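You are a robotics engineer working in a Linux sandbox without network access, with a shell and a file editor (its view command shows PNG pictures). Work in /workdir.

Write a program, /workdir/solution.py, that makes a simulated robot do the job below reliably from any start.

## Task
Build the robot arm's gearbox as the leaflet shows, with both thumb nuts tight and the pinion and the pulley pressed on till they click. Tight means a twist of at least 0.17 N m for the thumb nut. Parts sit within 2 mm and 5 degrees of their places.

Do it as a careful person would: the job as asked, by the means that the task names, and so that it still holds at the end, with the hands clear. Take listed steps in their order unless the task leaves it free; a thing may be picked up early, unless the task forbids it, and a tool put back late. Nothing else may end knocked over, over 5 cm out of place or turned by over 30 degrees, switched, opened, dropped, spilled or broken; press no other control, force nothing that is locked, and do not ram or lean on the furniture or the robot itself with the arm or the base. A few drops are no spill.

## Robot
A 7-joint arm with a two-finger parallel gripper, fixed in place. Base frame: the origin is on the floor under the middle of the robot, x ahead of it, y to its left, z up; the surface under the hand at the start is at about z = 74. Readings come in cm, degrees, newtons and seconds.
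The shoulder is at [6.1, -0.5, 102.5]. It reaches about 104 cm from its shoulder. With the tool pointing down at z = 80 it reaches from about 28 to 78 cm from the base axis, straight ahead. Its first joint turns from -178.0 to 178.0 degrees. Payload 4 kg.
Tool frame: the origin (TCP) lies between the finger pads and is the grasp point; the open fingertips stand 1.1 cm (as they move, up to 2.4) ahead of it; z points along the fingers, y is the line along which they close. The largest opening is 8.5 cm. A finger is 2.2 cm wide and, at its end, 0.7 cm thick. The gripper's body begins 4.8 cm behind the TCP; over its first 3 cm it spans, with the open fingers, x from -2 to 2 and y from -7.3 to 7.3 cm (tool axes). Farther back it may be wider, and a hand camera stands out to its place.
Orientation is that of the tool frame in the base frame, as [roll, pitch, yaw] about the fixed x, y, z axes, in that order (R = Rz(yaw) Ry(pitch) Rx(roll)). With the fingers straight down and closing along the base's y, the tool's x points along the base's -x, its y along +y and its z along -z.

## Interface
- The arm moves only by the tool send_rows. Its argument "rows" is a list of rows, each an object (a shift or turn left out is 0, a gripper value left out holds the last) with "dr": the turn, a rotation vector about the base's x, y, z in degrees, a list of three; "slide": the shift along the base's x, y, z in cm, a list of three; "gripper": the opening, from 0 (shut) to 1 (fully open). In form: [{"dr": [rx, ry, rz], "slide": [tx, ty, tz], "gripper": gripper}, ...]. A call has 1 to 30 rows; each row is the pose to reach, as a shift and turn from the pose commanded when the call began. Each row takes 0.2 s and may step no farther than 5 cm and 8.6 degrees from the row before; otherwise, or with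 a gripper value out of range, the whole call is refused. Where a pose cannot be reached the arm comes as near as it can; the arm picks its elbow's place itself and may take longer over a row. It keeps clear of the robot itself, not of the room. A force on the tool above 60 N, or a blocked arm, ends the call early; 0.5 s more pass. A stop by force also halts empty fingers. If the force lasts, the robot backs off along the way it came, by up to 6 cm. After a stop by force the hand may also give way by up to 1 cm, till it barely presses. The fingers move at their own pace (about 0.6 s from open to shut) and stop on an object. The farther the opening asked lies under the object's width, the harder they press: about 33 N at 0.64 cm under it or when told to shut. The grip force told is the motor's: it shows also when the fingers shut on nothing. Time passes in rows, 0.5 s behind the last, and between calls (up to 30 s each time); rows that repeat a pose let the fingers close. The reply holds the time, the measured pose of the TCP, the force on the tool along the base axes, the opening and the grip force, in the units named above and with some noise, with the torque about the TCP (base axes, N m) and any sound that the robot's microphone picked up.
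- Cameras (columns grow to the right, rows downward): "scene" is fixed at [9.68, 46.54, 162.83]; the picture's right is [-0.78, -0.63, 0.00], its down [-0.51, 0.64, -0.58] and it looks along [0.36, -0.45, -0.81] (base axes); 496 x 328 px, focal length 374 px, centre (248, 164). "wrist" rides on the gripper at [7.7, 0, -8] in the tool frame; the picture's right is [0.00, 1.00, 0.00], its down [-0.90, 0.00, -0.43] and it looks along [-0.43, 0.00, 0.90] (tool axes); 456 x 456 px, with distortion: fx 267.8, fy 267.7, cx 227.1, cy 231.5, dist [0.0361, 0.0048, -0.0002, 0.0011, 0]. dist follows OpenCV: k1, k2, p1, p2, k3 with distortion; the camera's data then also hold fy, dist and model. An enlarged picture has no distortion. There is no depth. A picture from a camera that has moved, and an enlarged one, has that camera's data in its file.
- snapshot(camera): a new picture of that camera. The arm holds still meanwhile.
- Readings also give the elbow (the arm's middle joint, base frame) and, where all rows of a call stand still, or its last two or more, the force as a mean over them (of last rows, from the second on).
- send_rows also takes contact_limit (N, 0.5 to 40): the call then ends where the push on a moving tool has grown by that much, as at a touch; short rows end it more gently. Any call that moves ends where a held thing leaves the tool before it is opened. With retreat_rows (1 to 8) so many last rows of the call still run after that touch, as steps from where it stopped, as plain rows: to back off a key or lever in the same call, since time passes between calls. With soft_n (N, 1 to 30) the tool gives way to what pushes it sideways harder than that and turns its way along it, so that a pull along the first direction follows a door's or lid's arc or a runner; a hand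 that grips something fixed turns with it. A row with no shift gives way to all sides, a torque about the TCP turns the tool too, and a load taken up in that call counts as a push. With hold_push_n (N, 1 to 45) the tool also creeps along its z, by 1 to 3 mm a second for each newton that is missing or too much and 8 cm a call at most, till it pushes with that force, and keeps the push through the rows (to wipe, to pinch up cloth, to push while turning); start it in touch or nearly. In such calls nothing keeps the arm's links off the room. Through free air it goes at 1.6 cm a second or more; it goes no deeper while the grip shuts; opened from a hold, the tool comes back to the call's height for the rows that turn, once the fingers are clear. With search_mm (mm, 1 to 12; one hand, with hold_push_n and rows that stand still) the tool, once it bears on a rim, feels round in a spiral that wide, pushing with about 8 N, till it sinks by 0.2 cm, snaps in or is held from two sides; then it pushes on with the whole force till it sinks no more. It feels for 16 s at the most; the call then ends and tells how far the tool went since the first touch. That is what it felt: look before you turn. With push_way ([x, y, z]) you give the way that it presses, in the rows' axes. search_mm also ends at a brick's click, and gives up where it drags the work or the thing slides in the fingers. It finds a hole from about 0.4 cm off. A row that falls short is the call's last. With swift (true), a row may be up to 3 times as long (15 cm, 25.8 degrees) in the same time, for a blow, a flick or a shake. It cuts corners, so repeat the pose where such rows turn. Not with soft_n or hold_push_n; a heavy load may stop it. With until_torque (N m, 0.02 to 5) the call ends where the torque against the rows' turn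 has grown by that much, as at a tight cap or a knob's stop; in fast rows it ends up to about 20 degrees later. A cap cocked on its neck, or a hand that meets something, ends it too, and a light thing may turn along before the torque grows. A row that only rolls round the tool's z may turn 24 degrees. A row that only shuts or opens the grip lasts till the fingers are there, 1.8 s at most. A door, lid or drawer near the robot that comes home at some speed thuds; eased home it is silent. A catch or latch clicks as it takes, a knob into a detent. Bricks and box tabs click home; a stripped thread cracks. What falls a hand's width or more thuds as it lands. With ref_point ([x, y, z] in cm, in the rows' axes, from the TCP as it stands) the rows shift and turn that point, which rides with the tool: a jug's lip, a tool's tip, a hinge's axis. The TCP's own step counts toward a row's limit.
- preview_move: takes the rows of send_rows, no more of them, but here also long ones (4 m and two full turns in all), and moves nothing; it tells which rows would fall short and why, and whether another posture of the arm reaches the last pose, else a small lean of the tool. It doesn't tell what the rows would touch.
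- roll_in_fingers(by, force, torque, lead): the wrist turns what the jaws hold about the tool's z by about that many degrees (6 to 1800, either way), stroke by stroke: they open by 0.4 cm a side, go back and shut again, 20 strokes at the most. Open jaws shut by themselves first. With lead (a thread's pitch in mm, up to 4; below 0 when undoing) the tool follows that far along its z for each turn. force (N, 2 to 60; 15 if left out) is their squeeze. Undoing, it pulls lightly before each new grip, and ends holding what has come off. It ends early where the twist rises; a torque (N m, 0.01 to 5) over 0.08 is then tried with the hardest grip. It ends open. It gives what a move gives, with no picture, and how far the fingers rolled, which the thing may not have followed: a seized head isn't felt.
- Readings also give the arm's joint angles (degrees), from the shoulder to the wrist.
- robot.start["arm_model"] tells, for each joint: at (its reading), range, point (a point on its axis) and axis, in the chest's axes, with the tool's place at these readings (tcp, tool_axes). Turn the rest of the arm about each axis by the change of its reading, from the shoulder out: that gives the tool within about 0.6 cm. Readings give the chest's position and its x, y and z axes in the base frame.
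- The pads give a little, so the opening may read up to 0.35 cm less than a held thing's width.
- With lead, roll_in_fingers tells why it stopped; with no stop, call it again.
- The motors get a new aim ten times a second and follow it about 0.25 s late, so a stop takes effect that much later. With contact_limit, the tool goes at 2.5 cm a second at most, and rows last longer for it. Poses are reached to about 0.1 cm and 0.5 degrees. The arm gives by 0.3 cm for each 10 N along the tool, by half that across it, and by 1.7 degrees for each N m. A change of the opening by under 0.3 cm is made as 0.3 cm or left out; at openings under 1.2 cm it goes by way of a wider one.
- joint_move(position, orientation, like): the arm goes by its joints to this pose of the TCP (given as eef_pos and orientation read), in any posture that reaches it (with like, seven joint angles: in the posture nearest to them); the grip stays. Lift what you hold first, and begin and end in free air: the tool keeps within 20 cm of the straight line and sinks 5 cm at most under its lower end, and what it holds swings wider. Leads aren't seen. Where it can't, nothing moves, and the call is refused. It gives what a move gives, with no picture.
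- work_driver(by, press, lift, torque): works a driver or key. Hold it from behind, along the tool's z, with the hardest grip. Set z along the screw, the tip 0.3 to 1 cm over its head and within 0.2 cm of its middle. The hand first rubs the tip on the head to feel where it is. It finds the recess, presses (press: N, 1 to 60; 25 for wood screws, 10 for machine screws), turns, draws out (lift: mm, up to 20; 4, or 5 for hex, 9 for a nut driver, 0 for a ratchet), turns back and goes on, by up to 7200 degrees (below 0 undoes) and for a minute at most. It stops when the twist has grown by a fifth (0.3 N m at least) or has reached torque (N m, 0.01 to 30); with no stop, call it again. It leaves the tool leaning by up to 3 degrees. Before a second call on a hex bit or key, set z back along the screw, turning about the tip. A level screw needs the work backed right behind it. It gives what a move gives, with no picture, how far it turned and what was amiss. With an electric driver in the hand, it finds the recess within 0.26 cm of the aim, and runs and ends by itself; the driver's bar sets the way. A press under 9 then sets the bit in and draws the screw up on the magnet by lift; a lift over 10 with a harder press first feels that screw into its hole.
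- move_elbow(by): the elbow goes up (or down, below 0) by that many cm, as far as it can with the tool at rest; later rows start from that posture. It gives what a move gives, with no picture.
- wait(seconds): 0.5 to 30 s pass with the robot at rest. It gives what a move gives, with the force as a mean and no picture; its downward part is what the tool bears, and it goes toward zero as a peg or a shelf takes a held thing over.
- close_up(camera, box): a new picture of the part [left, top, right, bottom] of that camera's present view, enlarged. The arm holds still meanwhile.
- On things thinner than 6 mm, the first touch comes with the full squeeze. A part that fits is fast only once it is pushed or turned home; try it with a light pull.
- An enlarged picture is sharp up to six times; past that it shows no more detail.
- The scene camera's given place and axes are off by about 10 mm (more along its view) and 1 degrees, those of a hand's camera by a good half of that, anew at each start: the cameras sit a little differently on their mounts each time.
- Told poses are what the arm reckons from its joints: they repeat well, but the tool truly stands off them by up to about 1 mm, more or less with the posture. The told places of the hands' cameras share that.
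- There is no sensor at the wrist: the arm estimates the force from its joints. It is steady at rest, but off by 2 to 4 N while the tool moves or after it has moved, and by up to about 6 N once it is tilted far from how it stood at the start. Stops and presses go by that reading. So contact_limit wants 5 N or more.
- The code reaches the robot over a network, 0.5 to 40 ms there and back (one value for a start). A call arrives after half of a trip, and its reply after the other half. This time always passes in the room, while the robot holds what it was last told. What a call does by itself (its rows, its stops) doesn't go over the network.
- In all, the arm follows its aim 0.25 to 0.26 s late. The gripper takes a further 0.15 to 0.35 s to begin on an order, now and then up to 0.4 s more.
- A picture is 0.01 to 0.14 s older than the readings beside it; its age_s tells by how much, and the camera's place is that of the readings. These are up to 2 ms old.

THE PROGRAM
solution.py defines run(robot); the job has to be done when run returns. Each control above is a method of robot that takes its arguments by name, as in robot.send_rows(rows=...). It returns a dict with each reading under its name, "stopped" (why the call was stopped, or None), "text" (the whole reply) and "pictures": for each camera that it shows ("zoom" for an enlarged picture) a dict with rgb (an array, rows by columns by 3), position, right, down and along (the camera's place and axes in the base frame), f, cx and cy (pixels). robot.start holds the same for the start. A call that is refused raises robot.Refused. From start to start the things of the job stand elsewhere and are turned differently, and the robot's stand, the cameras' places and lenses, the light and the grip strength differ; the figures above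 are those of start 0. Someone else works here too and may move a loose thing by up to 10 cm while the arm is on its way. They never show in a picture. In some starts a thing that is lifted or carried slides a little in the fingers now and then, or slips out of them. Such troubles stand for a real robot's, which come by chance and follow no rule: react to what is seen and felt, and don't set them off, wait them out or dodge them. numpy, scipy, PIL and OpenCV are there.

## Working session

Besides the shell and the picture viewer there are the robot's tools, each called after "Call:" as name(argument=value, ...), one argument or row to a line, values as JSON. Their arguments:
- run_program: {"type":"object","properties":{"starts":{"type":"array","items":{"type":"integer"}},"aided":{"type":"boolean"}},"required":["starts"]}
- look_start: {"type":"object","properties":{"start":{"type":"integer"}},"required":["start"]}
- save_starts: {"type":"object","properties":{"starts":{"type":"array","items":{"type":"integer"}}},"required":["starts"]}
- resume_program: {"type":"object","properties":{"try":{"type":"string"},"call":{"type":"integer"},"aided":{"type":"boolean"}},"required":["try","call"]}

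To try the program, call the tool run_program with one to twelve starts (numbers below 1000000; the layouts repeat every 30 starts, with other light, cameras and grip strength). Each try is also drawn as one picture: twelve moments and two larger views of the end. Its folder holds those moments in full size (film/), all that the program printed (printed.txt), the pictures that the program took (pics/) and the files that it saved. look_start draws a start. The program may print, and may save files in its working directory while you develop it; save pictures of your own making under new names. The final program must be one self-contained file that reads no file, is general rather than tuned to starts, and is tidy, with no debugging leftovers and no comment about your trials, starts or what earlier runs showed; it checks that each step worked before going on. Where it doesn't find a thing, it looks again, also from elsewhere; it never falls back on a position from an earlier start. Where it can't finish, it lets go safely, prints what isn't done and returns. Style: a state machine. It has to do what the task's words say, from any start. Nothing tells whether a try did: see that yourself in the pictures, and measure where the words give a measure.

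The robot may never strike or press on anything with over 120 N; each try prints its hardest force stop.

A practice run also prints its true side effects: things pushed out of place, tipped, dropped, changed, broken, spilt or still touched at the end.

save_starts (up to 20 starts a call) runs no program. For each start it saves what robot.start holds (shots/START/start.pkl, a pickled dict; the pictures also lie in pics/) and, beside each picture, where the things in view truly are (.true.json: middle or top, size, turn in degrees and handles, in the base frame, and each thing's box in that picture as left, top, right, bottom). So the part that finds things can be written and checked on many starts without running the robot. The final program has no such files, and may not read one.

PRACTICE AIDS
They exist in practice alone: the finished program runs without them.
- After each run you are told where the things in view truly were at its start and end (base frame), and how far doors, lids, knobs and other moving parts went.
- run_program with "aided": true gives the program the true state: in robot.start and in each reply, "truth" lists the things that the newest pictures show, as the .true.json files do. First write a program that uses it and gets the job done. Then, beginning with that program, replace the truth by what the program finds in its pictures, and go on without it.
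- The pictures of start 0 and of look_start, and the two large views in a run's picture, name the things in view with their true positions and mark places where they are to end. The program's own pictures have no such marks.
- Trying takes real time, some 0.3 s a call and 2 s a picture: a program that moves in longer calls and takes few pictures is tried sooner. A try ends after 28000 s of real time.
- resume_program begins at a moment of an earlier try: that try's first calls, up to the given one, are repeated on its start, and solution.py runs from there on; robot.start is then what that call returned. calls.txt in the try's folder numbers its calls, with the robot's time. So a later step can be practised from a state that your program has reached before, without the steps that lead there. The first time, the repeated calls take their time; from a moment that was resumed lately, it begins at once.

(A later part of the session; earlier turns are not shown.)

View /workdir/runs/037_start27/film.png

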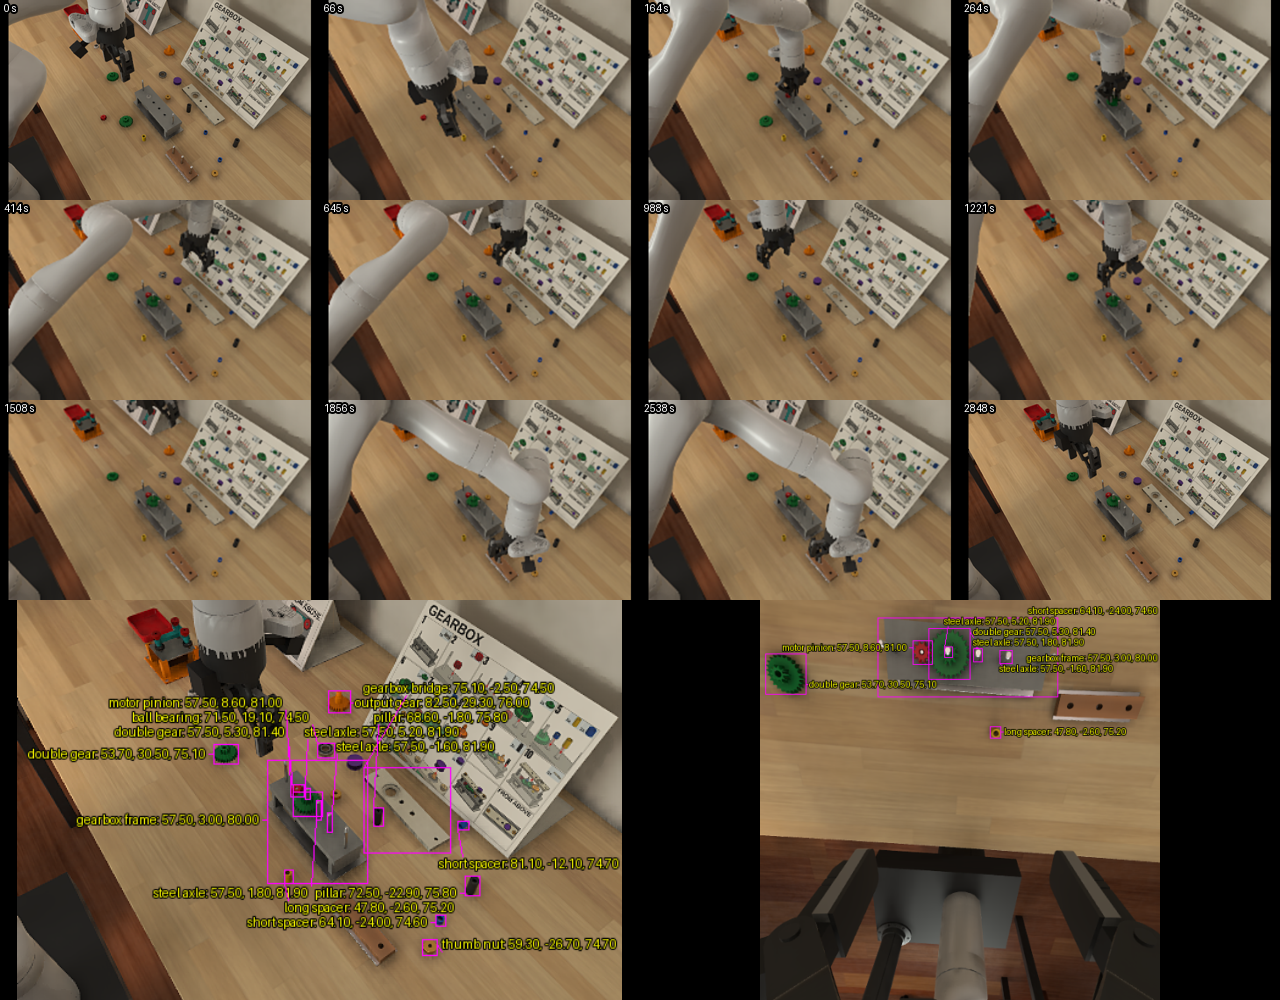

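```bash
cd /workdir/dev; cat p5_room.py
```

```text
# ---------------------------------------------------------------- room to move

CARRY_HEIGHT = TABLE + 14.0
JAW_ROOM, TIGHT_JAW_ROOM = 1.4, 0.6
LEANS = (-37, -30, -22, -15, -8, 0, 8, 16, 24, 32, 40, 47, 53)

# How high the fingertips stand over a standing part's foot, and its width between them.
GRIPS = {
    "pinion": (0.3, 2.27), "axle": (2.8, 0.8), "double gear": (1.25, 2.27), "output gear": (1.3, 1.64),
    "short spacer": (0.3, 1.4), "long spacer": (0.9, 1.4), "pillar": (1.7, 1.7), "bridge": (0.25, 4.8),
    "thumb nut": (0.45, 2.14), "bearing": (0.5, 3.47), "pulley": (0.25, 3.36),
}
# The stretch of a toppled part that is gripped, its width there, and the tilt from which it drops onto its foot.
WAISTS = {
    "pinion": (0, 1.4, 2.25, 35), "axle": (1.5, 4.3, 0.8, 2), "double gear": (0, 1.0, 5.03, 55),
    "output gear": (0, 1.0, 5.03, 50), "short spacer": (0, 1.2, 1.4, 28), "long spacer": (0, 2.4, 1.4, 15),
    "pillar": (0.5, 3.2, 1.7, 12), "bridge": (0, 1.0, 4.8, 30), "thumb nut": (0.5, 1.4, 2.14, 20),
    "bearing": (0, 1.0, 3.47, 50), "pulley": (0, 1.4, 3.36, 42),
}


class Grasp(NamedTuple):
    cost: float
    station: tuple
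    width: float
    opening: float


def upright_lean(load):
    """The lean of the hand at which the part in it stands upright."""
    return math.degrees(math.atan2(load.axes[0, 2], -load.axes[2, 2]))


def laying(kind, axis):
    """The lean at which to set down a part held with this axis, and a cost of over 2 if it will not stand.

    A part that cannot be brought upright in one go is laid on its side.
    """
    leans, basin = np.arange(LEANS[0], LEANS[-1] + 0.1, 0.5), WAISTS[kind][3]
    cosines = axis[0] * np.sin(np.radians(leans)) - axis[2] * np.cos(np.radians(leans))
    tilts = np.degrees(np.arccos(np.clip(np.abs(cosines) if kind in SYMMETRIC else cosines, -1, 1)))
    costs = np.where(tilts <= basin, 0.6 * tilts / basin, 2 + np.minimum(np.abs(tilts - 90) / 20, 1.5))
    costs += np.abs(leans) / 150
    return leans[costs.argmin()], costs.min()


def tips_over_floor(tips, points, lean):
    """How high the fingertips' lower corners stand over the lowest of the points, all in tool axes."""
    up = hand_axes(0, lean)[2]
    return tips @ up - 1.1 * abs(up[0]) - (points @ up).min()


def finger_place(part, marks, axes, leans):
    """Where fingertips cover the marks and keep off the table at the first lean and, if they can, at the last.

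    Gives the place and the share of the marks that is covered.
    """
    middle, points = marks.mean(0), np.vstack(part.hulls()) @ axes
    shifts = np.mgrid[-2:2.01:0.05, 0:1, -0.5:1.5:0.05].reshape(3, -1).T
    depths = shifts[:, None] - (marks - middle) @ axes
    cover = np.clip(np.minimum(1.1 - np.abs(depths[..., 0]), depths[..., 2]) / 0.3, 0, 1).mean(1)
    first, last = (np.maximum(0.15 - tips_over_floor(middle @ axes + shifts, points, lean), 0) for lean in leans)
    best = np.argmax(cover - 20 * first - 0.9 * last - 0.05 * np.linalg.norm(shifts, axis=1))
    return middle + axes @ shifts[best], cover[best]


def standing_holds(part):
    """Ways (cost, fingertips' place, yaw, lean, width) to hold a part that stands."""
    tips, width = GRIPS[part.kind]
    pitch = {"bridge": 180, "pinion": 36, "double gear": 36}.get(part.kind, 10)
    for lean, yaw in itertools.product((0, 8, 16, 22, 28, 34, 40, 46, -8, -16, -22),
                                       part.yaw + np.arange(0, 360, pitch)):
        side = math.copysign(1, lean)
        corner = part.world([0, 0, tips]) - side * heading(yaw) * max(1.1 - abs(lean) / 35, 0.45)
        yield abs(lean) / 50 + 0.5 * bool(lean), corner + hand_axes(yaw, lean)[:, 0] * side * 1.1, yaw, lean, width


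def toppled_holds(part):
    """The same for a toppled part: across its axis to right it, or by its ends to lay it elsewhere."""
    low, high, width, _ = WAISTS[part.kind]
    axis, height = part.axes[:, 2], HEIGHTS[part.kind]
    marks = part.world(np.outer(np.linspace(low, high, 16), UP))
    holds = [(bearing_of(axis) + way, marks, width) for way in range(0, 360, 180 if part.tilt < 176 else 20)]
    if abs(part.tilt - 90) < 12 and "gear" not in part.kind:
        marks = part.world([height / 2 * UP + 0.35 * width * heading(angle) for angle in range(0, 360, 30)])
        holds += [(bearing_of(axis) + way, marks, height) for way in (90, -90)]
    for (yaw, marks, width), lean in itertools.product(holds, LEANS):
        axes = hand_axes(yaw, lean)
        last_lean, cost = laying(part.kind, axis @ axes)
        tips, cover = finger_place(part, marks, axes, (lean, last_lean))
        if cover * (high - low) > 0.07:
            yield cost + abs(lean) / 150 - min(cover * (high - low), 0.5), tips, yaw, lean, width


class Room:
    """What is known to stand on the table, and ways for the hand that keep clear of it."""

    def __init__(self):
        self.things = []

    def having(self, *kinds):
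        return [thing for thing in self.things if thing.kind in kinds]

    def forget(self, *things):
        self.things = [thing for thing in self.things if thing not in things]

    def obstacles(self, without=()):
        """Rows of point and the berth that it is given."""
        return np.vstack([np.zeros((0, 4))] + [
            np.insert(thing.world(thing.shape.cloud), 3, 0.8 * (thing.kind == "leaflet"), axis=1)
            for thing in self.things if thing not in without])

    @staticmethod
    def clearance(obstacles, bodies, position, axes):
        """How near some bodies, given in tool axes, come to the obstacles, up to 3 cm."""
        points, nearest = (obstacles[:, :3] - position) @ axes, 3.0
        for body in bodies:
            local, (low, high) = body.local(points), body.shape.boxes
            near = ((local > low.min(0) - 4) & (local < high.max(0) + 4)).all(1)
            if near.any():
                local = local[near, None]
                gaps = np.linalg.norm(np.maximum(np.maximum(low - local, local - high), 0), axis=2).min(1)
                nearest = min(nearest, (gaps - obstacles[near, 3]).min())
        return nearest

    def route(self, start, end, opening, load=None):
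        """Stations that lead up, over everything and down to the end, or None. load is in tool axes."""
        end = (end[0], azimuth(end[0]) + wrap(end[1] - azimuth(end[0])), end[2])
        if posture(end[0], hand_axes(*end[1:])) is None:
            return None
        bodies, obstacles = [hand_body(opening)] + [load] * (load is not None), self.obstacles()
        corners = np.vstack([points for body in bodies for points in body.hulls()])
        level = CARRY_HEIGHT - min((corners @ hand_axes(0, lean)[2]).min() for lean in (start[2], end[2]))
        gaps = [self.clearance(obstacles, bodies, point, hand_axes(yaw, lean)) for point, yaw, lean in (start, end)]
        margin = min(0.5, min(gaps) - 0.15)
        if gaps[1] < 0.05:
            return None

        def free(*stations):
            return all(posture(*pose, leeway=1) is not None and self.clearance(obstacles, bodies, *pose) > margin
                       for a, b in zip(stations, stations[1:]) for pose in arc(a, b, 1.0))

        def exits(station, detours):
            point, yaw, lean = station
            over = within_reach(at_height(point, max(point[2], level)), yaw, lean)
            ways = [[over]]
            for rise, out, aside in detours:
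                place = SHOULDER + min(apart(point, SHOULDER), out) * heading(azimuth(point) + aside)
                inside = within_reach(at_height(place, max(point[2], level + rise)), yaw + aside, lean)
                ways += [[over, inside], [inside]]
            return [way for way in ways if free(station, *way)]

        if apart(start[0], end[0]) < 8 and free(start, end):
            return [end]
        for detours in ([], [(0, 58, 0), (0, 50, 0)], list(itertools.product((0, 10), (70, 54, 42), (0, 12, -12)))):
            for out, back in itertools.product(exits(start, detours), exits(end, detours)):
                if free(out[-1], back[-1]):
                    return [*out, *back[::-1], end]
        return None

    def grasps(self, part, suits=lambda yaw: True):
        """The ways in which the fingers can close on a part, the best first."""
        obstacles, found = self.obstacles([part]), []
        for cost, tips, yaw, lean, width in toppled_holds(part) if part.toppled else standing_holds(part):
            axes = hand_axes(yaw, lean)
            position = tips - axes[:, 2] * tip_reach(width)
            if posture(position, axes) is None or posture(position + 3.5 * UP, axes) is None:
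                continue
            cost += abs(wrap(yaw - azimuth(part.position))) / 300 + 1.5 * (not suits(yaw))
            for opening in (width + JAW_ROOM, width + TIGHT_JAW_ROOM):
                gap = min(self.clearance(obstacles, [hand_body(opening)], position + rise * UP, axes)
                          for rise in (0, 1.5, 3))
                if gap > 0.1:
                    found.append(Grasp(cost - min(gap, 0.8 if part.toppled else 1.5), (position, yaw, lean),
                                       width, opening))
                    break
                cost += 0.5
        return sorted(found, key=lambda grasp: grasp.cost)[:12]

    def shoves(self, part):
        """Ways (station, shift) to drag a part by its top to where it can be gripped, the best first."""
        obstacles, top, stations, found = self.obstacles([part]), at_height(part.middle, part.top), [], []

        def free(position, yaw, lean):
            return all(posture(place, hand_axes(yaw, lean)) is not None
                       and self.clearance(obstacles, [hand_body(0)], place, hand_axes(yaw, lean)) > 0.25
                       for place in (position, position + 2.5 * UP))

        for lean, edge in ((0, 0), (0, 1), (0, -1), (12, -1), (-12, 1), (24, -1), (-24, 1), (36, -1), (46, -1)):
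            for yaw in azimuth(top) + np.array(sorted(range(-150, 151, 10), key=abs)):
                stations.append((top - hand_axes(yaw, lean) @ [1.1 * edge, 0, tip_reach(0)], yaw, lean))
        stations = [station for station in stations if free(*station)]
        for distance, way in itertools.product((2.5, 4.5, 7.0), range(0, 360, 30)):
            path = np.outer(np.linspace(0, distance, 6), heading(way))
            gaps = [self.clearance(obstacles, [part], shift, np.eye(3)) for shift in path]
            if gaps[1] < min(gaps[0], 0.3) or min(gaps[2:]) < 0.3:
                continue
            station = next(((position, yaw, lean) for position, yaw, lean in stations
                            if all(free(position + shift, yaw, lean) for shift in path[::-2])), None)
            grasps = station and self.grasps(part.moved(path[-1]))
            if grasps:
                rolling = np.linalg.norm(np.cross(part.axes[:, 2], heading(way))) * part.toppled
                found.append((grasps[0].cost + distance / 6 + rolling - gaps[-1] / 6, station, path[-1]))
        return [entry[1:] for entry in sorted(found, key=lambda entry: entry[0])]

    def free_stands(self, load, width, near):
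        """Stations at which the held part is set down on a free place, the best first."""
        lean, cost = laying(load.kind, load.axes[:, 2])
        obstacles, points, found = self.obstacles(), np.vstack(load.hulls()), []
        height = max(0.15 - tips_over_floor(tip_reach(width) * UP, points, lean), 0)
        length, lying = load.axes[:, 0 if load.kind == "bridge" else 2], cost > 2 or load.kind == "bridge"
        bodies = hand_body(width + JAW_ROOM), load
        for around, out in itertools.product(range(-44, 61, 4), range(34, 66, 3)):
            place = at_height(SHOULDER + out * heading(around), TABLE + height)
            free = np.hypot(*(obstacles[:, :2] - place[:2]).T).min() - min(RADII[load.kind], 2.5)
            for way in (0, 40, -40, 90, -90, 120, -120) if place[0] > 35 and free > 1.5 else ():
                axes = hand_axes(around + way, lean)
                position = place - at_height(axes @ load.middle, (points @ axes[2]).min())
                if posture(position, axes) is None or posture(position + 6 * UP, axes) is None:
                    continue
                gaps = [self.clearance(obstacles, [body], position, axes) for body in bodies]
                awkward = lying * (4 * abs(axes @ length @ heading(around)) + abs(out - 55) / 3)
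                if min(gaps) > 1.0:
                    found.append((apart(place, near) / 20 + abs(way) / 400 + awkward - gaps[1]
                                  - min(free, 9.0 if cost > 2 else 5.0), (position, around + way, lean)))
        return [station for _, station in sorted(found, key=lambda entry: entry[0])[:12]]
```

```bash
cd /workdir/dev; cat p7_job.py
```

```text
# ---------------------------------------------------------------- the job

@dataclass
class Step:
    """A part of the leaflet. Heights are those of its foot over the frame's."""
    name: str
    kind: str
    x: float                # its place along the frame
    seat: float             # its height at home
    peg: str                # what it goes onto or into
    entry: float            # its height where it first meets that
    slide: float = 0.0      # the last bit that it slides by itself, where the fingers have no room
    meshes: str = None      # the gear whose small teeth it meets
    pressed: bool = False

    @property
    def fastened(self):
        return self.pressed or self.kind == "thumb nut"


STEPS = [
    Step("pinion", "pinion", MOTOR, BOSS, "shaft", MOTOR_TOP, pressed=True),
    Step("axle 1", "axle", AXLES[0], AXLE_FOOT, "hole", BOSS),
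    Step("axle 2", "axle", AXLES[1], AXLE_FOOT, "hole", BOSS),
    Step("axle 3", "axle", AXLES[2], AXLE_FOOT, "hole", BOSS),
    Step("gear on axle 1", "double gear", AXLES[0], BOSS, "axle 1", AXLE_TOP, meshes="pinion"),
    Step("spacer on axle 2", "short spacer", AXLES[1], BOSS, "axle 2", AXLE_TOP, slide=0.9),
    Step("spacer on axle 3", "long spacer", AXLES[2], BOSS, "axle 3", AXLE_TOP),
    Step("gear on axle 2", "double gear", AXLES[1], BOSS + 1.2, "axle 2", AXLE_TOP, meshes="gear on axle 1"),
    Step("spacer on axle 1", "short spacer", AXLES[0], BOSS + 2.3, "axle 1", AXLE_TOP),
    Step("output gear", "output gear", AXLES[2], BOSS + 2.4, "axle 3", AXLE_TOP, meshes="gear on axle 2"),
    Step("pillar 1", "pillar", STUDS[0], PLATE, "stud", STUD_TOP),
    Step("pillar 2", "pillar", STUDS[1], PLATE, "stud", STUD_TOP),
    Step("bridge", "bridge", 0.0, PLATE + 3.7, "frame", STUD_TOP),
    Step("thumb nut 1", "thumb nut", STUDS[0], PLATE + 4.7, "stud", STUD_TOP, slide=0.5),
    Step("thumb nut 2", "thumb nut", STUDS[1], PLATE + 4.7, "stud", STUD_TOP, slide=0.5),
    Step("bearing", "bearing", AXLES[2], PLATE + 4.2, "output gear", BOSS + 5.1),
    Step("pulley", "pulley", AXLES[2], BOSS + 5.2, "output gear", BOSS + 6.4, pressed=True),
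]

# Lookouts over the table: azimuth, distance from the shoulder, and lean of the hand.
LOOKOUTS = [(-24, 36, 11), (6, 36, 11), (38, 36, 11), (48, 56, 23), (26, 56, 23), (4, 56, 23), (-18, 56, 23)]
MORE_LOOKOUTS = [(-38, 50, 20), (-8, 46, 16), (16, 46, 16), (60, 42, 14), (64, 58, 26), (36, 62, 32), (-28, 62, 32)]
TIGHT_TWIST, FIRM_TWIST, LAST_TURN = 0.19, 0.32, 60
SETBACKS = 14
LIKELY = 0.64
LEDGES = {"frame": (PLATE,), "bridge": (1.0,), "rack": (1.8, RACK_FLOOR)}
FIRM_GRIP = (0.5, 0.5, 0.02, 0.2, 0.3, 10.0)
SINKING = (0, 0.1, 0.5, 0, 0, 10.0)


def lookouts_near(point):
    return [(azimuth(point) + aside, np.clip(apart(point, SHOULDER) - 4, 34, 60), 16) for aside in (0, 20, -20)]


class Builder:
    """The state machine. Each state is a method that does its work and gives the next state."""

    def __init__(self, robot):
        self.robot, self.arm, self.room = robot, Arm(robot), Room()
        self.eyes = Eyes(robot, self.arm)
        self.gearbox, self.fitted, self.doubts = None, {}, []
        self.part = None          # the step's part as it stands before it is picked
        self.load = None          # the part in the fingers, in tool axes
        self.goal = None          # where the arm is to bring it
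        self.placed = None        # the part on the gearbox, till it is checked
        self.missed_at = None     # where the part was lost
        self.finds = []           # what the search has taken for it since it was last held
        self.width = self.clicks = self.fastenings = self.setbacks = 0
        self.fast = self.gearbox_sought = False

    def run(self):
        state = self.survey
        while state:
            note("--", state.__name__, self.step.name if self.step else "")  # DBG
            try:
                state = state()
            except (Trouble, self.robot.Refused, ValueError, cv2.error) as trouble:
                if not isinstance(trouble, Trouble): note("EXCEPTION", traceback.format_exc()); print("EXCEPTION")  # DBG
                print(f"{self.step.name if self.step else 'end'}: {trouble}")
                note("TROUBLE", trouble, self.arm.stopped, truth_of(self))  # DBG
                self.setbacks += 1
                state = self.recover if self.setbacks <= SETBACKS + 3 else None
        undone = self.doubts + [step.name for step in STEPS if step.name not in self.fitted]
        print("Not done: " + ", ".join(undone) if undone else "The gearbox is built.")

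    # ---- helpers

    @property
    def step(self):
        return STEPS[len(self.fitted)] if len(self.fitted) < len(STEPS) else None

    @property
    def span(self):
        return 2 * SHAPES[self.step.kind].ball[1] + 1

    def holding(self):
        return self.load is not None and abs(self.arm.width - self.width) < 0.3

    def fit_to_insert(self):
        """Whether the part sits in the fingers so that it can go in."""
        least, most = (-24, 48) if self.step.kind == "axle" else (-12, 12)
        return (least < upright_lean(self.load) < most and abs(self.load.axes[1, 2]) < 0.06
                and abs(self.width - GRIPS[self.step.kind][1]) < 0.3
                and self.can_lay(0 if self.load.axes[0, 0] > 0 else 180))

    def held(self):
        return self.load.carried_by(Thing("fingers", self.arm.position, self.arm.axes, shape=Shape()))

    def reach(self, station, opening=None, height=0.0):
        """Goes to a station, or that high over it, if there is a way."""
        arm, (position, yaw, lean) = self.arm, station
        end = within_reach(position + height * UP, yaw, lean) if height else station
        route = self.room.route(arm.station, end, arm.width if opening is None else opening, self.load)
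        if route:
            if opening is not None and opening < arm.width - 1:
                arm.grip(opening)
            if not arm.swing(route, opening) or arm.twisted:
                raise Trouble(arm.stopped or "the arm left its posture")
            arm.lift_elbow()
        return bool(route)

    def go(self, stations, opening=None, height=0.0):
        """Goes to the first of the stations that can be reached; gives it."""
        for station in stations:
            if self.reach(station, opening, height):
                return station
        raise Trouble("the hand has no way to its place")

    def approach(self, part, height):
        """Goes over the best grasp of a part that can be reached; gives it, or None."""
        grasps = self.room.grasps(part, lambda yaw: self.can_lay(yaw - part.yaw))
        return next((grasp for grasp in grasps if self.reach(grasp.station, grasp.opening, height)), None)

    def set_gearbox(self, pose):
        self.room.forget(self.gearbox)
        self.gearbox = Thing("frame", pose.position, pose.axes, pose.score,
                             Assembly([Thing("frame", np.zeros(3)), *self.fitted.values()]))
        self.room.things.append(self.gearbox)

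    def work_yaw(self):
        """The hand's yaw over the gearbox: the fingers close across it."""
        around = azimuth(self.gearbox.world([self.step.x, 0, 0]))
        return around + wrap(self.gearbox.yaw - around, 180)

    def can_lay(self, yaw):
        """Whether the wrist can turn a part that is held at this yaw to it into line with the gearbox."""
        return self.step.kind != "bridge" or abs(wrap(self.gearbox.yaw + yaw - azimuth(self.gearbox.position))) < 148

    def look_from(self, lookout):
        around, out, lean = lookout
        self.go([(at_height(SHOULDER + out * heading(around), TABLE + 36), around, lean)],
                None if self.load else FULL_OPENING)
        view = self.eyes.snapshot()
        if self.load:
            view.blind |= view.cover([self.held()], 4)
        return view

    def views_of(self, point, span):
        """Enlarged pictures of a point from three sides."""
        eyes, stands, views = self.eyes, [], []
        for way, lean in itertools.product(range(-120, 121, 30), (0, 12, 24, 36)):
            axes = hand_axes(azimuth(point) + way, lean)
            eye = point - 25 * axes @ eyes.tilt[:, 2]
            hidden = any(thing.shape.hides(thing.local([point + 0.5 * UP]), thing.local(eye))[0]
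                         for thing in self.room.having("frame", "leaflet"))
            stands.append((eye, 20 * hidden + abs(way) / 100 + lean / 6,
                           (eye - axes @ eyes.place, azimuth(point) + way, lean)))
        for _ in range(3):
            others = [view.eye for view in views] or [point]
            stands.sort(key=lambda stand: stand[1] - min(12, *(apart(stand[0], other) for other in others)))
            if any(self.reach(station, FULL_OPENING) for _, _, station in stands):
                views.append(eyes.zoom(point, span))
        return views

    def examine(self, point, without):
        """The step's part, if it stands or lies anyhow near the point."""
        kind = self.step.kind
        known = [piece for thing in self.room.things if thing.kind != "unknown" and thing is not without
                 for piece in thing.pieces() if apart(piece.middle, point) < piece.shape.ball[1] + self.span + 4]
        levels = [TABLE] + [thing.position[2] + ledge for thing in known for ledge in LEDGES.get(thing.kind, ())
                            if (np.abs(thing.local(point)[:2]) < thing.shape.boxes[1].max(0)[:2] + 3).all()]
        views = self.views_of(point, self.span + 6)
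        if len(views) < 2:
            return None
        part = find_fallen(views, kind, point, [level for level in levels if abs(level + 1 - point[2]) < 2.5], known)
        sketch("exam", views[0], [part], known); dump_exam(self, views, kind, point, levels, known)  # DBG
        note("exam", part.middle, part.tilt, part.score, truth_of(self))  # DBG
        return part if part.score > LIKELY else None

    def suspects(self, near):
        """Looks round, first near a point, and gives each place worth examining with what seems to stand there."""
        kind, room = self.step.kind, self.room
        for count, lookout in enumerate(([] if near is None else lookouts_near(near)) + LOOKOUTS + MORE_LOOKOUTS):
            before, view = room.having(kind), self.look_from(lookout)
            if kind in ("bridge", "axle"):
                self.find_large_things([view])
            self.take_stock(view, 1.8 if count < 3 else 1.3)
            yield from [(thing.middle, thing) for thing in room.having(kind) if thing not in before]
            known = [thing for thing in room.things if thing.kind != "unknown"]
            yield from [(point, None) for point in tinted_spots(view, kind, known)]
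            tops = [piece.world([x, 0, LEDGES[piece.kind][0] + 1]) for thing in known for piece in thing.pieces()
                    if piece.kind in LEDGES for x in ((-3, 3) if piece.kind == "rack" else (-7.5, -2.5, 2.5, 7.5))]
            if near is not None:
                yield from [(point, None) for point in sorted(tops, key=lambda top: apart(top, near))
                            if apart(point, near) < (8 if count < 2 else 25)]
        yield from [(point, None) for point in tops]

    def find_large_things(self, views):
        """Looks for the bridge and for the rack with its axles, as far as they are still wanted."""
        room = self.room
        for kind, top in (("bridge", 1.0), ("rack", 1.8)):
            if kind in self.fitted:
                continue
            others = [thing for thing in room.having("frame", "leaflet", "bridge") if thing.kind != kind]
            thing = find_flat(views, Thing(kind, np.zeros(3)), top, others)
            note(kind, thing.position, thing.yaw, thing.score)  # DBG
            if thing.score > 0.44 and not any(apart(thing.middle, old.middle) < 0.5 for old in room.having(kind)):
                room.forget(*room.having(kind))
                room.things.append(thing)
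                if kind == "rack" and "axle 3" not in self.fitted:
                    room.forget(*room.having("axle"))
                    room.things += [Thing("axle", thing.world([x, 0, RACK_FLOOR])) for x in RACK_SLOTS]

    def take_stock(self, view, least=1.8):
        """Looks closely at all that stands out in a view from here and is not known yet."""
        room = self.room
        known = [thing for thing in room.things if thing.kind != "unknown"]
        for point, width, strength in find_spots(view, known):
            if strength < least or not view.shows(view.project(point), 12):
                continue
            if any(apart(thing.middle, point) < RADII[thing.kind] + 0.8 for thing in room.having(*LOOKS)):
                continue
            close = self.eyes.zoom(point, 9.0) if width < 7 else None
            thing = identify(close, point) if close else None
            if close: sketch("spot", close, [thing])  # DBG
            if thing and any(apart(other.middle, thing.middle) < 1.0 for other in room.having(*LOOKS)):
                continue
            if not thing and strength > 2.5 and width > 1.2 and apart(point, SHOULDER) > 34:
                thing = Thing("unknown", at_height(point, TABLE), shape=Shape().drum(0.55 * width, 0, min(width, 12)))
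            if thing:
                room.forget(*[other for other in room.having("unknown") if apart(other.position, thing.position) < 2.5])
                room.things.append(thing)

    def see_load(self, screens=()):
        """Fits the held part in a picture, for it may have slid. Gives it and the fingers."""
        view = self.eyes.zoom(self.held().middle, self.span + 1)
        hand = self.eyes.hand(view, self.arm.width)
        screens, level = [hand, *screens], hand_axes(self.arm.yaw)
        expected = self.load.carried_by(hand)
        sunk = match(view, [expected.moved(-UP * depth) for depth in np.arange(-0.8, 1.6, 0.08)], 0.02, screens)
        held, sunk = (refine([view], guess, SINKING, level, screens) for guess in (expected, sunk))
        note("load", self.load.position, self.load.score, "firm", held.position - expected.position, held.score,  # DBG
             "sunk", sunk.position - expected.position, sunk.score)  # DBG
        if sunk.score > 1.12 * held.score:
            held = sunk
        if held.score < 0.72 * self.load.score:
            pads = hand.world([0, 0, tip_reach(self.arm.width) - 0.5])
            askew = match(view, [guess.moved(-UP * depth, hand.axes[:, 1] * pitch, pads)
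                                 for guess in (expected, held) for depth in (-0.4, 0, 0.4, 0.8)
                                 for pitch in range(-24, 25, 4)], 0.6, screens)
            for _ in range(2):
                askew = refine([view], askew, (1, 0.3, 0.1, 0.5, 8, 10), level, screens)
            note("askew", askew.position - expected.position, askew.tilt, askew.score)  # DBG
            if askew.score > 1.2 * held.score:
                held = askew
        if np.linalg.norm(held.position - expected.position) > 0.15: note("SLID", held.position, truth_of(self))  # DBG
< truncated lines 270-382 >
...tips on its top."""
        arm, part = self.arm, self.part
        self.room.forget(part)
        self.missed_at = part.middle
        for (position, yaw, lean), shift in self.room.shoves(part):
            if self.reach((position, yaw, lean), 0, 2.0):
                note("shove", position, yaw, lean, shift)  # DBG
                if arm.line(position + 0.6 * UP, hand_axes(yaw, lean), step=0.4, contact_limit=10):
                    arm.line(position - 0.5 * UP, step=0.15, contact_limit=6)
                    arm.line(arm.aim - 0.2 * UP)
                    arm.line(arm.aim + shift, step=0.3, contact_limit=12)
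                    self.missed_at = part.middle + shift
                arm.rise(2.5)
                break
        raise Trouble(f"the fingers could not get round the {part.kind}")

    def pick(self):
        arm, part = self.arm, self.part
        grasp = self.approach(part, part.top - part.floor + 0.7 - (0 if part.toppled else GRIPS[part.kind][0]))
        if not grasp:
            return self.shove
        position, yaw, lean = grasp.station
        note("grasp", grasp, "laying", laying(part.kind, part.axes[:, 2] @ hand_axes(yaw, lean)), arm.joints)  # DBG
        self.room.forget(part)
        self.missed_at = part.middle
        if not arm.line(position, hand_axes(yaw, lean), step=0.4, contact_limit=10):
            raise Trouble(f"the fingers met something at the {part.kind}")
        arm.grip(0)
        if abs(arm.width - grasp.width) > (0.3 if part.toppled else 0.2):
            raise Trouble(f"the fingers missed the {part.kind}")
        view = self.eyes.zoom(part.middle, self.span + 1)
        hand = self.eyes.hand(view, arm.width)
        screens = [hand, *self.room.having("rack")]
        held = part.moved(-hand.axes[:, 1] * hand.local(part.middle)[1])
        held = refine([view], match(view, spins(held), 0.15, screens), FIRM_GRIP, hand_axes(yaw), screens)
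        sketch("grip", view, [held], screens)  # DBG
        self.load, self.width = held.relative_to(hand), arm.width
        self.missed_at, self.goal, self.finds = None, None, []
        note("grip", arm.width, self.load.position, held.score)  # DBG
        if not arm.rise(3.0 if part.floor < TABLE + 1 else max(CARRY_HEIGHT - part.floor, 3.0)):
            raise Trouble(f"the {part.kind} did not come up")
        return self.set_down if part.toppled else self.aim

    def set_down(self):
        """Puts the held part down on a free place, upright if the hand can lean that far, for a better grip."""
        arm, room = self.arm, self.room
        position, yaw, lean = self.go(room.free_stands(self.load, self.width, arm.position), height=2.0)
        if self.held().tilt < 3 and abs(lean) < 30:
            self.see_load()
            position, yaw, lean = self.go(room.free_stands(self.load, self.width, self.held().position), height=2.0)
        arm.line(position + 0.6 * UP, hand_axes(yaw, lean), step=0.5, contact_limit=10)
        arm.line(position - 0.3 * UP, step=0.1, contact_limit=6)
        part = self.held().foot_down()
        note("laid", part.middle, part.floor - TABLE, part.tilt, "lean", lean, arm.position - position, bool(arm.stopped), arm.joints)  # DBG
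        self.let_go()
        if part.tilt < 3:
            room.things.append(Thing(part.kind, at_height(part.position, TABLE), turn(UP * part.yaw)))
        else:
            self.missed_at = part.middle
        self.setbacks += 1
        return self.withdraw if self.setbacks > SETBACKS else self.fetch if part.tilt < 3 else self.search

    def let_go(self):
        """Opens the fingers and lifts them over the part."""
        arm = self.arm
        top = self.held().top if self.load else arm.position[2]
        arm.grip(self.width + JAW_ROOM)
        self.load = None
        arm.rise(max(top - arm.position[2] + tip_reach(arm.width), 0) + 1.5, 0.5)

    def aim(self):
        """Carries the part over the gearbox and measures it and its peg from one stand."""
        arm, step = self.arm, self.step
        if not self.fit_to_insert():
            return self.set_down
        yaw, x = self.work_yaw(), step.x
        aside = -heading(yaw) * max(RADII[step.kind] + 0.9 - (CARRY_HEIGHT - TABLE - step.entry) / 2, 0)
        if step.kind == "bridge":
            yaw = self.gearbox.yaw + (0 if self.load.axes[0, 0] > 0 else 180)
            aside, x = 4.2 * heading(yaw + 90), STUDS[1] * np.sign(self.load.axes[0, 0])
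        lean = upright_lean(self.load)
        foot = at_height(self.gearbox.world([step.x, 0, 0]) + aside, CARRY_HEIGHT)
        self.go([(foot - hand_axes(yaw, lean) @ self.load.position, yaw, lean)])
        held, hand = self.see_load()
        if not self.fit_to_insert():
            return self.set_down
        view = self.eyes.zoom(self.gearbox.world([x, 0, step.entry]), 12 if step.kind == "bridge" else 7)
        box = peg = self.see_gearbox(view, [hand, held])
        sketch("peg", view, [box], [hand, held])  # DBG
        if box.score < 0.22 and not self.gearbox_sought:
            return self.find_gearbox
        self.gearbox_sought = False
        if step.peg != "frame":
            expected = self.fitted.get(step.peg) or Thing(step.peg, [x, 0, step.entry])
            others = [thing.carried_by(box) for thing in self.fitted.values() if thing is not expected]
            peg = refine([view], expected.carried_by(box), (0.1, 0.1, 0, 0, 0, 0), screens=[hand, held, *others])
            note("peg", box.local(peg.position) - expected.position, peg.score)  # DBG
        self.set_gearbox(box)
        spin = 0.0
        if step.meshes:
            mate = self.fitted[step.meshes].yaw / TOOTH_PITCH["pinion"]
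            spin = wrap(box.yaw + 180 + (0.5 - mate) * TOOTH_PITCH[step.kind] - held.yaw, TOOTH_PITCH[step.kind])
        elif step.kind == "bridge":
            spin = wrap(box.yaw - held.yaw)
        seat = at_height(peg.position, box.position[2] + step.seat) + arm.position - hand.position
        self.goal = Thing(step.kind, seat, turn(UP * (held.yaw + spin)))
        self.clicks, self.fastenings, self.fast = arm.clicks, 0, False
        return self.insert

    def find_gearbox(self):
        """Finds the gearbox anew after it has been moved."""
        views = [self.look_from(lookout) for lookout in lookouts_near(self.gearbox.position)]
        box = find_moved(views, self.gearbox, self.room.having("leaflet", "bridge"))
        if box.score > 0.25:
            self.set_gearbox(box)
        self.gearbox_sought = True
        raise Trouble("the gearbox was not where it had been")

    def insert(self):
        """Lowers the part by touch, feeling for the hole or the teeth's gaps where it bears."""
        arm, step, goal = self.arm, self.step, self.goal
        yaw, lean = arm.yaw + wrap(goal.yaw - self.held().yaw), upright_lean(self.load)
        axes, offset = hand_axes(yaw, lean if abs(lean) > 1.5 else 0.0), np.zeros(3)
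        for height in (CARRY_HEIGHT - goal.position[2], step.entry - step.seat + 1.0, step.entry - step.seat + 0.4):
            foot = goal.position + height * UP
            if not arm.line(foot - axes @ self.load.position + offset, axes, step=1.0, contact_limit=12):
                raise Trouble(f"the {step.kind} met something on its way down")
            offset += 0.6 * at_height(foot - self.held().position, 0)
        for attempt, twist in enumerate((0, 5, -10, 13, -16)):
            overrun = 0.3 if step.slide == 0 or step.kind == "thumb nut" else 0.0
            arm.line(arm.aim - (self.over_seat() - step.slide + overrun) * UP, step=0.15, contact_limit=6)
            note("insert", self.held().position - goal.position, arm.force, bool(arm.stopped))  # DBG
            if not self.holding():
                raise Trouble(f"the {step.kind} slipped out")
            near = 0.4 if step.pressed else step.slide + (0.15 if step.meshes or attempt == 0 else 0.3)
            if self.over_seat() < near:
                break
            if step.meshes and self.over_seat() < 1.6 and not step.pressed:
                arm.line(arm.aim + 0.2 * UP, turn(UP * (twist or 2)) @ arm.aim_axes)
            elif attempt < 2:
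                arm.push(10, search_mm=3)
                tell("search", arm); note("   ", self.held().position - goal.position)  # DBG
                if self.over_seat() < step.slide + 0.3:
                    break
        most = 0.6 if step.pressed else step.slide + 0.3
        if self.over_seat() > most:
            self.see_load([self.gearbox])
        if self.over_seat() > most:
            raise Trouble(f"the {step.kind} does not go home")
        self.placed = self.seated(self.held().yaw)
        if step.kind == "thumb nut":
            arm.grip(self.width + JAW_ROOM)
            self.load = None
        else:
            self.let_go()
        return self.fasten

    def fasten(self):
        """Makes the placed part fast if it is to be."""
        step = self.step
        self.fast |= self.arm.clicks > self.clicks if step.pressed else not step.fastened
        if self.fast or self.fastenings == 3:
            return self.check
        self.fastenings += 1
        return self.press if step.pressed else self.tighten

    def press(self):
        """Presses the part with the shut fingertips till it clicks."""
        arm, top = self.arm, self.goal.position + (HEIGHTS[self.step.kind] + tip_reach(0)) * UP
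        if apart(arm.position, top) > 1.0:
            self.go([(top, self.work_yaw(), 0)], height=4.0)
        arm.line(top + 1.5 * UP, hand_axes(arm.yaw))
        arm.grip(0)
        arm.line(arm.aim - 2.0 * UP, step=0.15, contact_limit=6)
        for force in (25, 35, 45):
            if arm.clicks == self.clicks:
                arm.push(force, 14)
                tell("press", arm); note("   ", arm.position - top)  # DBG
        for _ in range(2):
            if arm.clicks == self.clicks:
                arm.follow([(arm.aim - 0.15 * UP, arm.aim_axes)] * 4)
                tell("press more", arm)  # DBG
        arm.rise(3.5, 0.5)
        if arm.clicks == self.clicks:
            raise Trouble(f"the {self.step.kind} does not click")
        return self.fasten

    def tighten(self):
        """Runs the nut down its thread till it is felt to be tight, and then gives it a last firm turn."""
        arm, (tips, width) = self.arm, GRIPS["thumb nut"]
        seated = self.goal.position + (tips + tip_reach(width)) * UP
        if np.linalg.norm(arm.position - seated) > 1.5:
            self.go([(seated, self.work_yaw(), 0)], width + JAW_ROOM, 2.5)
            arm.line(seated + 0.3 * UP, step=0.3, contact_limit=10)
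        for _ in range(6):
            arm.line(at_height(seated, max(arm.position[2], seated[2])), hand_axes(arm.yaw))
            self.fast = arm.screw(1800, TIGHT_TWIST)
            tell("roll", arm); note("   ", arm.position - seated)  # DBG
            if self.fast:
                nut_truth(self)  # DBG
                arm.line(seated, hand_axes(arm.yaw))
                arm.screw(LAST_TURN, FIRM_TWIST)
                tell("last turn", arm); nut_truth(self)  # DBG
                break
        self.let_go()
        arm.swing([(arm.aim, self.work_yaw(), 0)])
        arm.lift_elbow()
        if not self.fast:
            raise Trouble("the thumb nut does not get tight")
        return self.fasten

    def inspect(self):
        """Looks whether a part that left the fingers over its peg has slid onto it."""
        self.placed = self.seated(self.goal.yaw)
        seen, _ = self.see_placed(3.5)
        note("inspect", seen.position - self.placed.position, edge_likeness(seen), truth_of(self))  # DBG
        if edge_likeness(seen) > 0.6:
            return self.fasten
        self.placed = self.goal = None
        return self.search

    def check(self):
        """Looks whether the part sits at home, from a second side if the first leaves doubt.

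        A part that was felt to go fast is never pulled at again, for the gearbox would come with it.
        """
        step = self.step
        for aside in (3.5, -3.5):
            seen, box = self.see_placed(aside)
            there, proud = edge_likeness(seen) > 0.55, seen.position[2] - box.position[2] - step.seat
            note("check", proud, seen.tilt, seen.score, edge_likeness(seen), truth_of(self))  # DBG
            home = there and proud < 0.35
            if home:
                break
        self.placed = self.missed_at = None
        if home or step.fastened and self.fast:
            if not (home and self.fast):
                self.doubts.append(f"{step.name} ({'not felt to be fast' if home else 'not seen at home'})")
            self.fitted[step.name] = Thing(step.kind, [step.x, 0, step.seat], turn(UP * (seen.yaw - box.yaw)))
            self.set_gearbox(box)
            self.setbacks, self.goal, self.finds = 0, None, []
            return self.fetch if self.step else self.withdraw
        if not there:
            self.missed_at = seen.position
            raise Trouble(f"the {step.kind} is not at its place")
        self.room.things.append(seen)
        raise Trouble(f"the {step.kind} stands proud")

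    def recover(self):
        """Gets the hand into free air and takes the step up again."""
        arm = self.arm
        arm.trust_readings()
        if self.gearbox is None:
            return self.survey if self.setbacks <= 3 else None
        if self.load is not None and not self.holding():
            self.missed_at, self.load = self.held().middle, None
        if self.setbacks % 5 == 0:
            self.room.forget(*self.room.having("unknown"))
        if self.load is None and arm.reply["finger_force"] > 5:
            arm.grip(arm.width + JAW_ROOM)
        low = self.held().floor if self.load else arm.position[2] - tip_reach(arm.width)
        if low < CARRY_HEIGHT - 1:
            arm.rise(CARRY_HEIGHT - low if apart(arm.position, SHOULDER) < 64 else 3.0)
        if arm.twisted or posture(arm.position, arm.axes, leeway=0.8) is None:
            around = azimuth(arm.position)
            arm.line(at_height(SHOULDER + 46 * heading(around), TABLE + 38))
            arm.unfold(at_height(SHOULDER + 46 * heading(around), TABLE + 38), around, 10)
        if not self.step or self.setbacks > SETBACKS:
            return self.set_down if self.load else self.withdraw
        if self.load or self.placed:
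            return self.aim if self.load else self.fasten
        if self.missed_at is None:
            return self.fetch
        return self.inspect if self.goal and apart(self.missed_at, self.goal.position) < 0.6 else self.search

    def withdraw(self):
        around = azimuth(self.arm.position)
        self.go([(at_height(SHOULDER + 40 * heading(around), TABLE + 34), around, 0)])


def run(robot):
    robot = Spy(robot)  # DBG
    try: return Builder(robot).run()  # DBG
    except Exception: return note(traceback.format_exc()), print('CRASH')  # DBG
    Builder(robot).run()
```

```bash
cd /workdir/dev; sed -n 268,384p p7_job.py
```

```text
                held = askew
        if np.linalg.norm(held.position - expected.position) > 0.15: note("SLID", held.position, truth_of(self))  # DBG
        sketch("held", view, [held], screens)  # DBG
        self.load = held.relative_to(hand)
        return held, hand

    def see_gearbox(self, view, screens):
        box = match(view, [self.gearbox], 0.6, screens)
        b = refine([view], box, (0.5, 0.5, 0, 0, 0, 0.15), screens=screens)  # DBG
        note("box", self.gearbox.local(b.position), b.yaw - self.gearbox.yaw, b.score)  # DBG
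        return refine([view], box, (0.5, 0.5, 0, 0, 0, 0.15), screens=screens)

    def see_placed(self, aside):
        """The placed part, fitted in a picture from one side, and the gearbox in that picture."""
        step, yaw = self.step, self.work_yaw()
        self.go([(at_height(self.placed.position, CARRY_HEIGHT + 2.5) + side * heading(yaw + 90), yaw, 0)
                 for side in (aside, -aside, 0)], FULL_OPENING)
        view = self.eyes.zoom(self.placed.middle, self.span + 3)
        hand = self.eyes.hand(view, self.arm.width)
        box = self.see_gearbox(view, [hand, self.placed])
        placed, screens, fits = Thing(step.kind, box.world([step.x, 0, step.seat]), self.placed.axes), [hand, box], []
        for heights in ([0.0], np.arange(0.25, 2, 0.125)):
            seen = match(view, [guess.moved(UP * z) for guess in spins(placed) for z in heights], 0.03, screens)
            fits.append(refine([view], seen, (0.02, 0.02, 1, 1, 1, 10), screens=screens,
                               prior=placed.moved(twist=UP * wrap(seen.yaw - placed.yaw))))
        note("fits", [(round(float(t.position[2] - placed.position[2]), 2), round(float(t.score), 2)) for t in fits])  # DBG
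        seen = phase_small_teeth(view, fits[int(fits[1].score > 1.25 * fits[0].score)], screens)
        seen = refine([view], seen, (0.01, 0.01, 0.01, 0, 0, 2), screens=screens)
        shifted = refine([view], match(view, [seen], 0.12, screens), (0.05, 0.05, 0.01, 0, 0, 2), screens=screens)
        note("loose", edge_likeness(seen), edge_likeness(shifted), likeness(view, seen))  # DBG
        seen.score = max(seen.score, shifted.score)
        sketch("check", view, [seen], screens)  # DBG
        return seen, box

    def seated(self, yaw):
        """The step's part as it is to sit."""
        return Thing(self.step.kind, self.gearbox.world([self.step.x, 0, self.step.seat]), turn(UP * yaw))

    def over_seat(self):
        """How high the held part stands over its seat."""
        return self.held().position[2] - self.goal.position[2]

    # ---- states

    def survey(self):
        arm, room = self.arm, self.room
        around, out, lean = LOOKOUTS[0]
        arm.unfold(at_height(SHOULDER + out * heading(around), TABLE + 36), around, lean)
        lookouts = LOOKOUTS + (MORE_LOOKOUTS if self.setbacks else [])
        views = [self.look_from(lookout) for lookout in lookouts]
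        frame = find_frame(views)
        note("frame", frame and (frame.position, frame.yaw, frame.score))  # DBG
        room.things = [frame] if frame else []
        frame = frame and self.eyes.calibrate(frame, room)
        if not frame:
            raise Trouble("the frame was not found")
        for view in views:
            view.remount(self.eyes.mount)
        room.things = find_leaflet(views)
        self.set_gearbox(frame)
        self.find_large_things(views)
        for lookout in lookouts:
            self.take_stock(self.look_from(lookout))
        note("STOCK", [(t.kind, t.position[:2].round(1).tolist()) for t in room.things])  # DBG
        return self.fetch

    def fetch(self):
        """Goes over the step's part and makes sure where it stands."""
        parts = self.room.having(self.step.kind)
        if not parts:
            return self.search
        self.part = part = min(parts, key=lambda thing: (not thing.toppled, apart(thing.middle, self.gearbox.position)))
        if part.toppled:
            return self.pick
        if not self.approach(part, HEIGHTS[part.kind] + 4):
            return self.shove
        view = self.eyes.zoom(part.middle, self.span + 2)
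        screens = [self.eyes.hand(view, self.arm.width), *self.room.having("rack", "frame")]
        self.part = locate(view, part, 1.2, screens)
        sketch("look", view, [self.part], screens)  # DBG
        note("look", self.part.position - part.position, self.part.score, likeness(view, self.part), "lean", self.arm.lean)  # DBG
        self.room.forget(part)
        if likeness(view, self.part) < 0.55:
            self.missed_at = None if part.kind == "axle" and len(parts) > 1 else part.position
            raise Trouble(f"the {part.kind} is not where it was")
        self.room.things.append(self.part)
        return self.pick

    def search(self):
        """Looks for the step's part where it went missing, and then all over the table."""
        room, near, self.missed_at, examined, finds = self.room, self.missed_at, None, [], []
        for point, seeming in self.suspects(near):
            if not seeming and any(np.linalg.norm(point - other) < 2.0 for other in examined):
                continue
            examined.append(point)
            part = self.examine(point, seeming) or seeming
            room.forget(seeming)
            if part:
                far = near is None or apart(part.middle, near) > 20
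                failures = sum(apart(part.middle, old.middle) < 1.5 for old in self.finds)
                finds.append(((0.7 if part is seeming else part.score) - 0.08 * far - 0.07 * failures, part))
                if finds[-1][0] > LIKELY:
                    break
        if not finds:
            self.setbacks += 4
            raise Trouble(f"the {self.step.kind} is nowhere to be seen")
        part = max(finds, key=lambda find: find[0])[1]
        room.forget(*[thing for thing in room.having("unknown")
                      if apart(thing.position, part.middle) < part.shape.ball[1] + 1.5])
        room.things.append(part)
        self.finds.append(part)
        return self.fetch

    def shove(self):
        """Drags a part that the fingers cannot get round to a freer place, with their tips on its top."""
        arm, part = self.arm, self.part
        self.room.forget(part)
```

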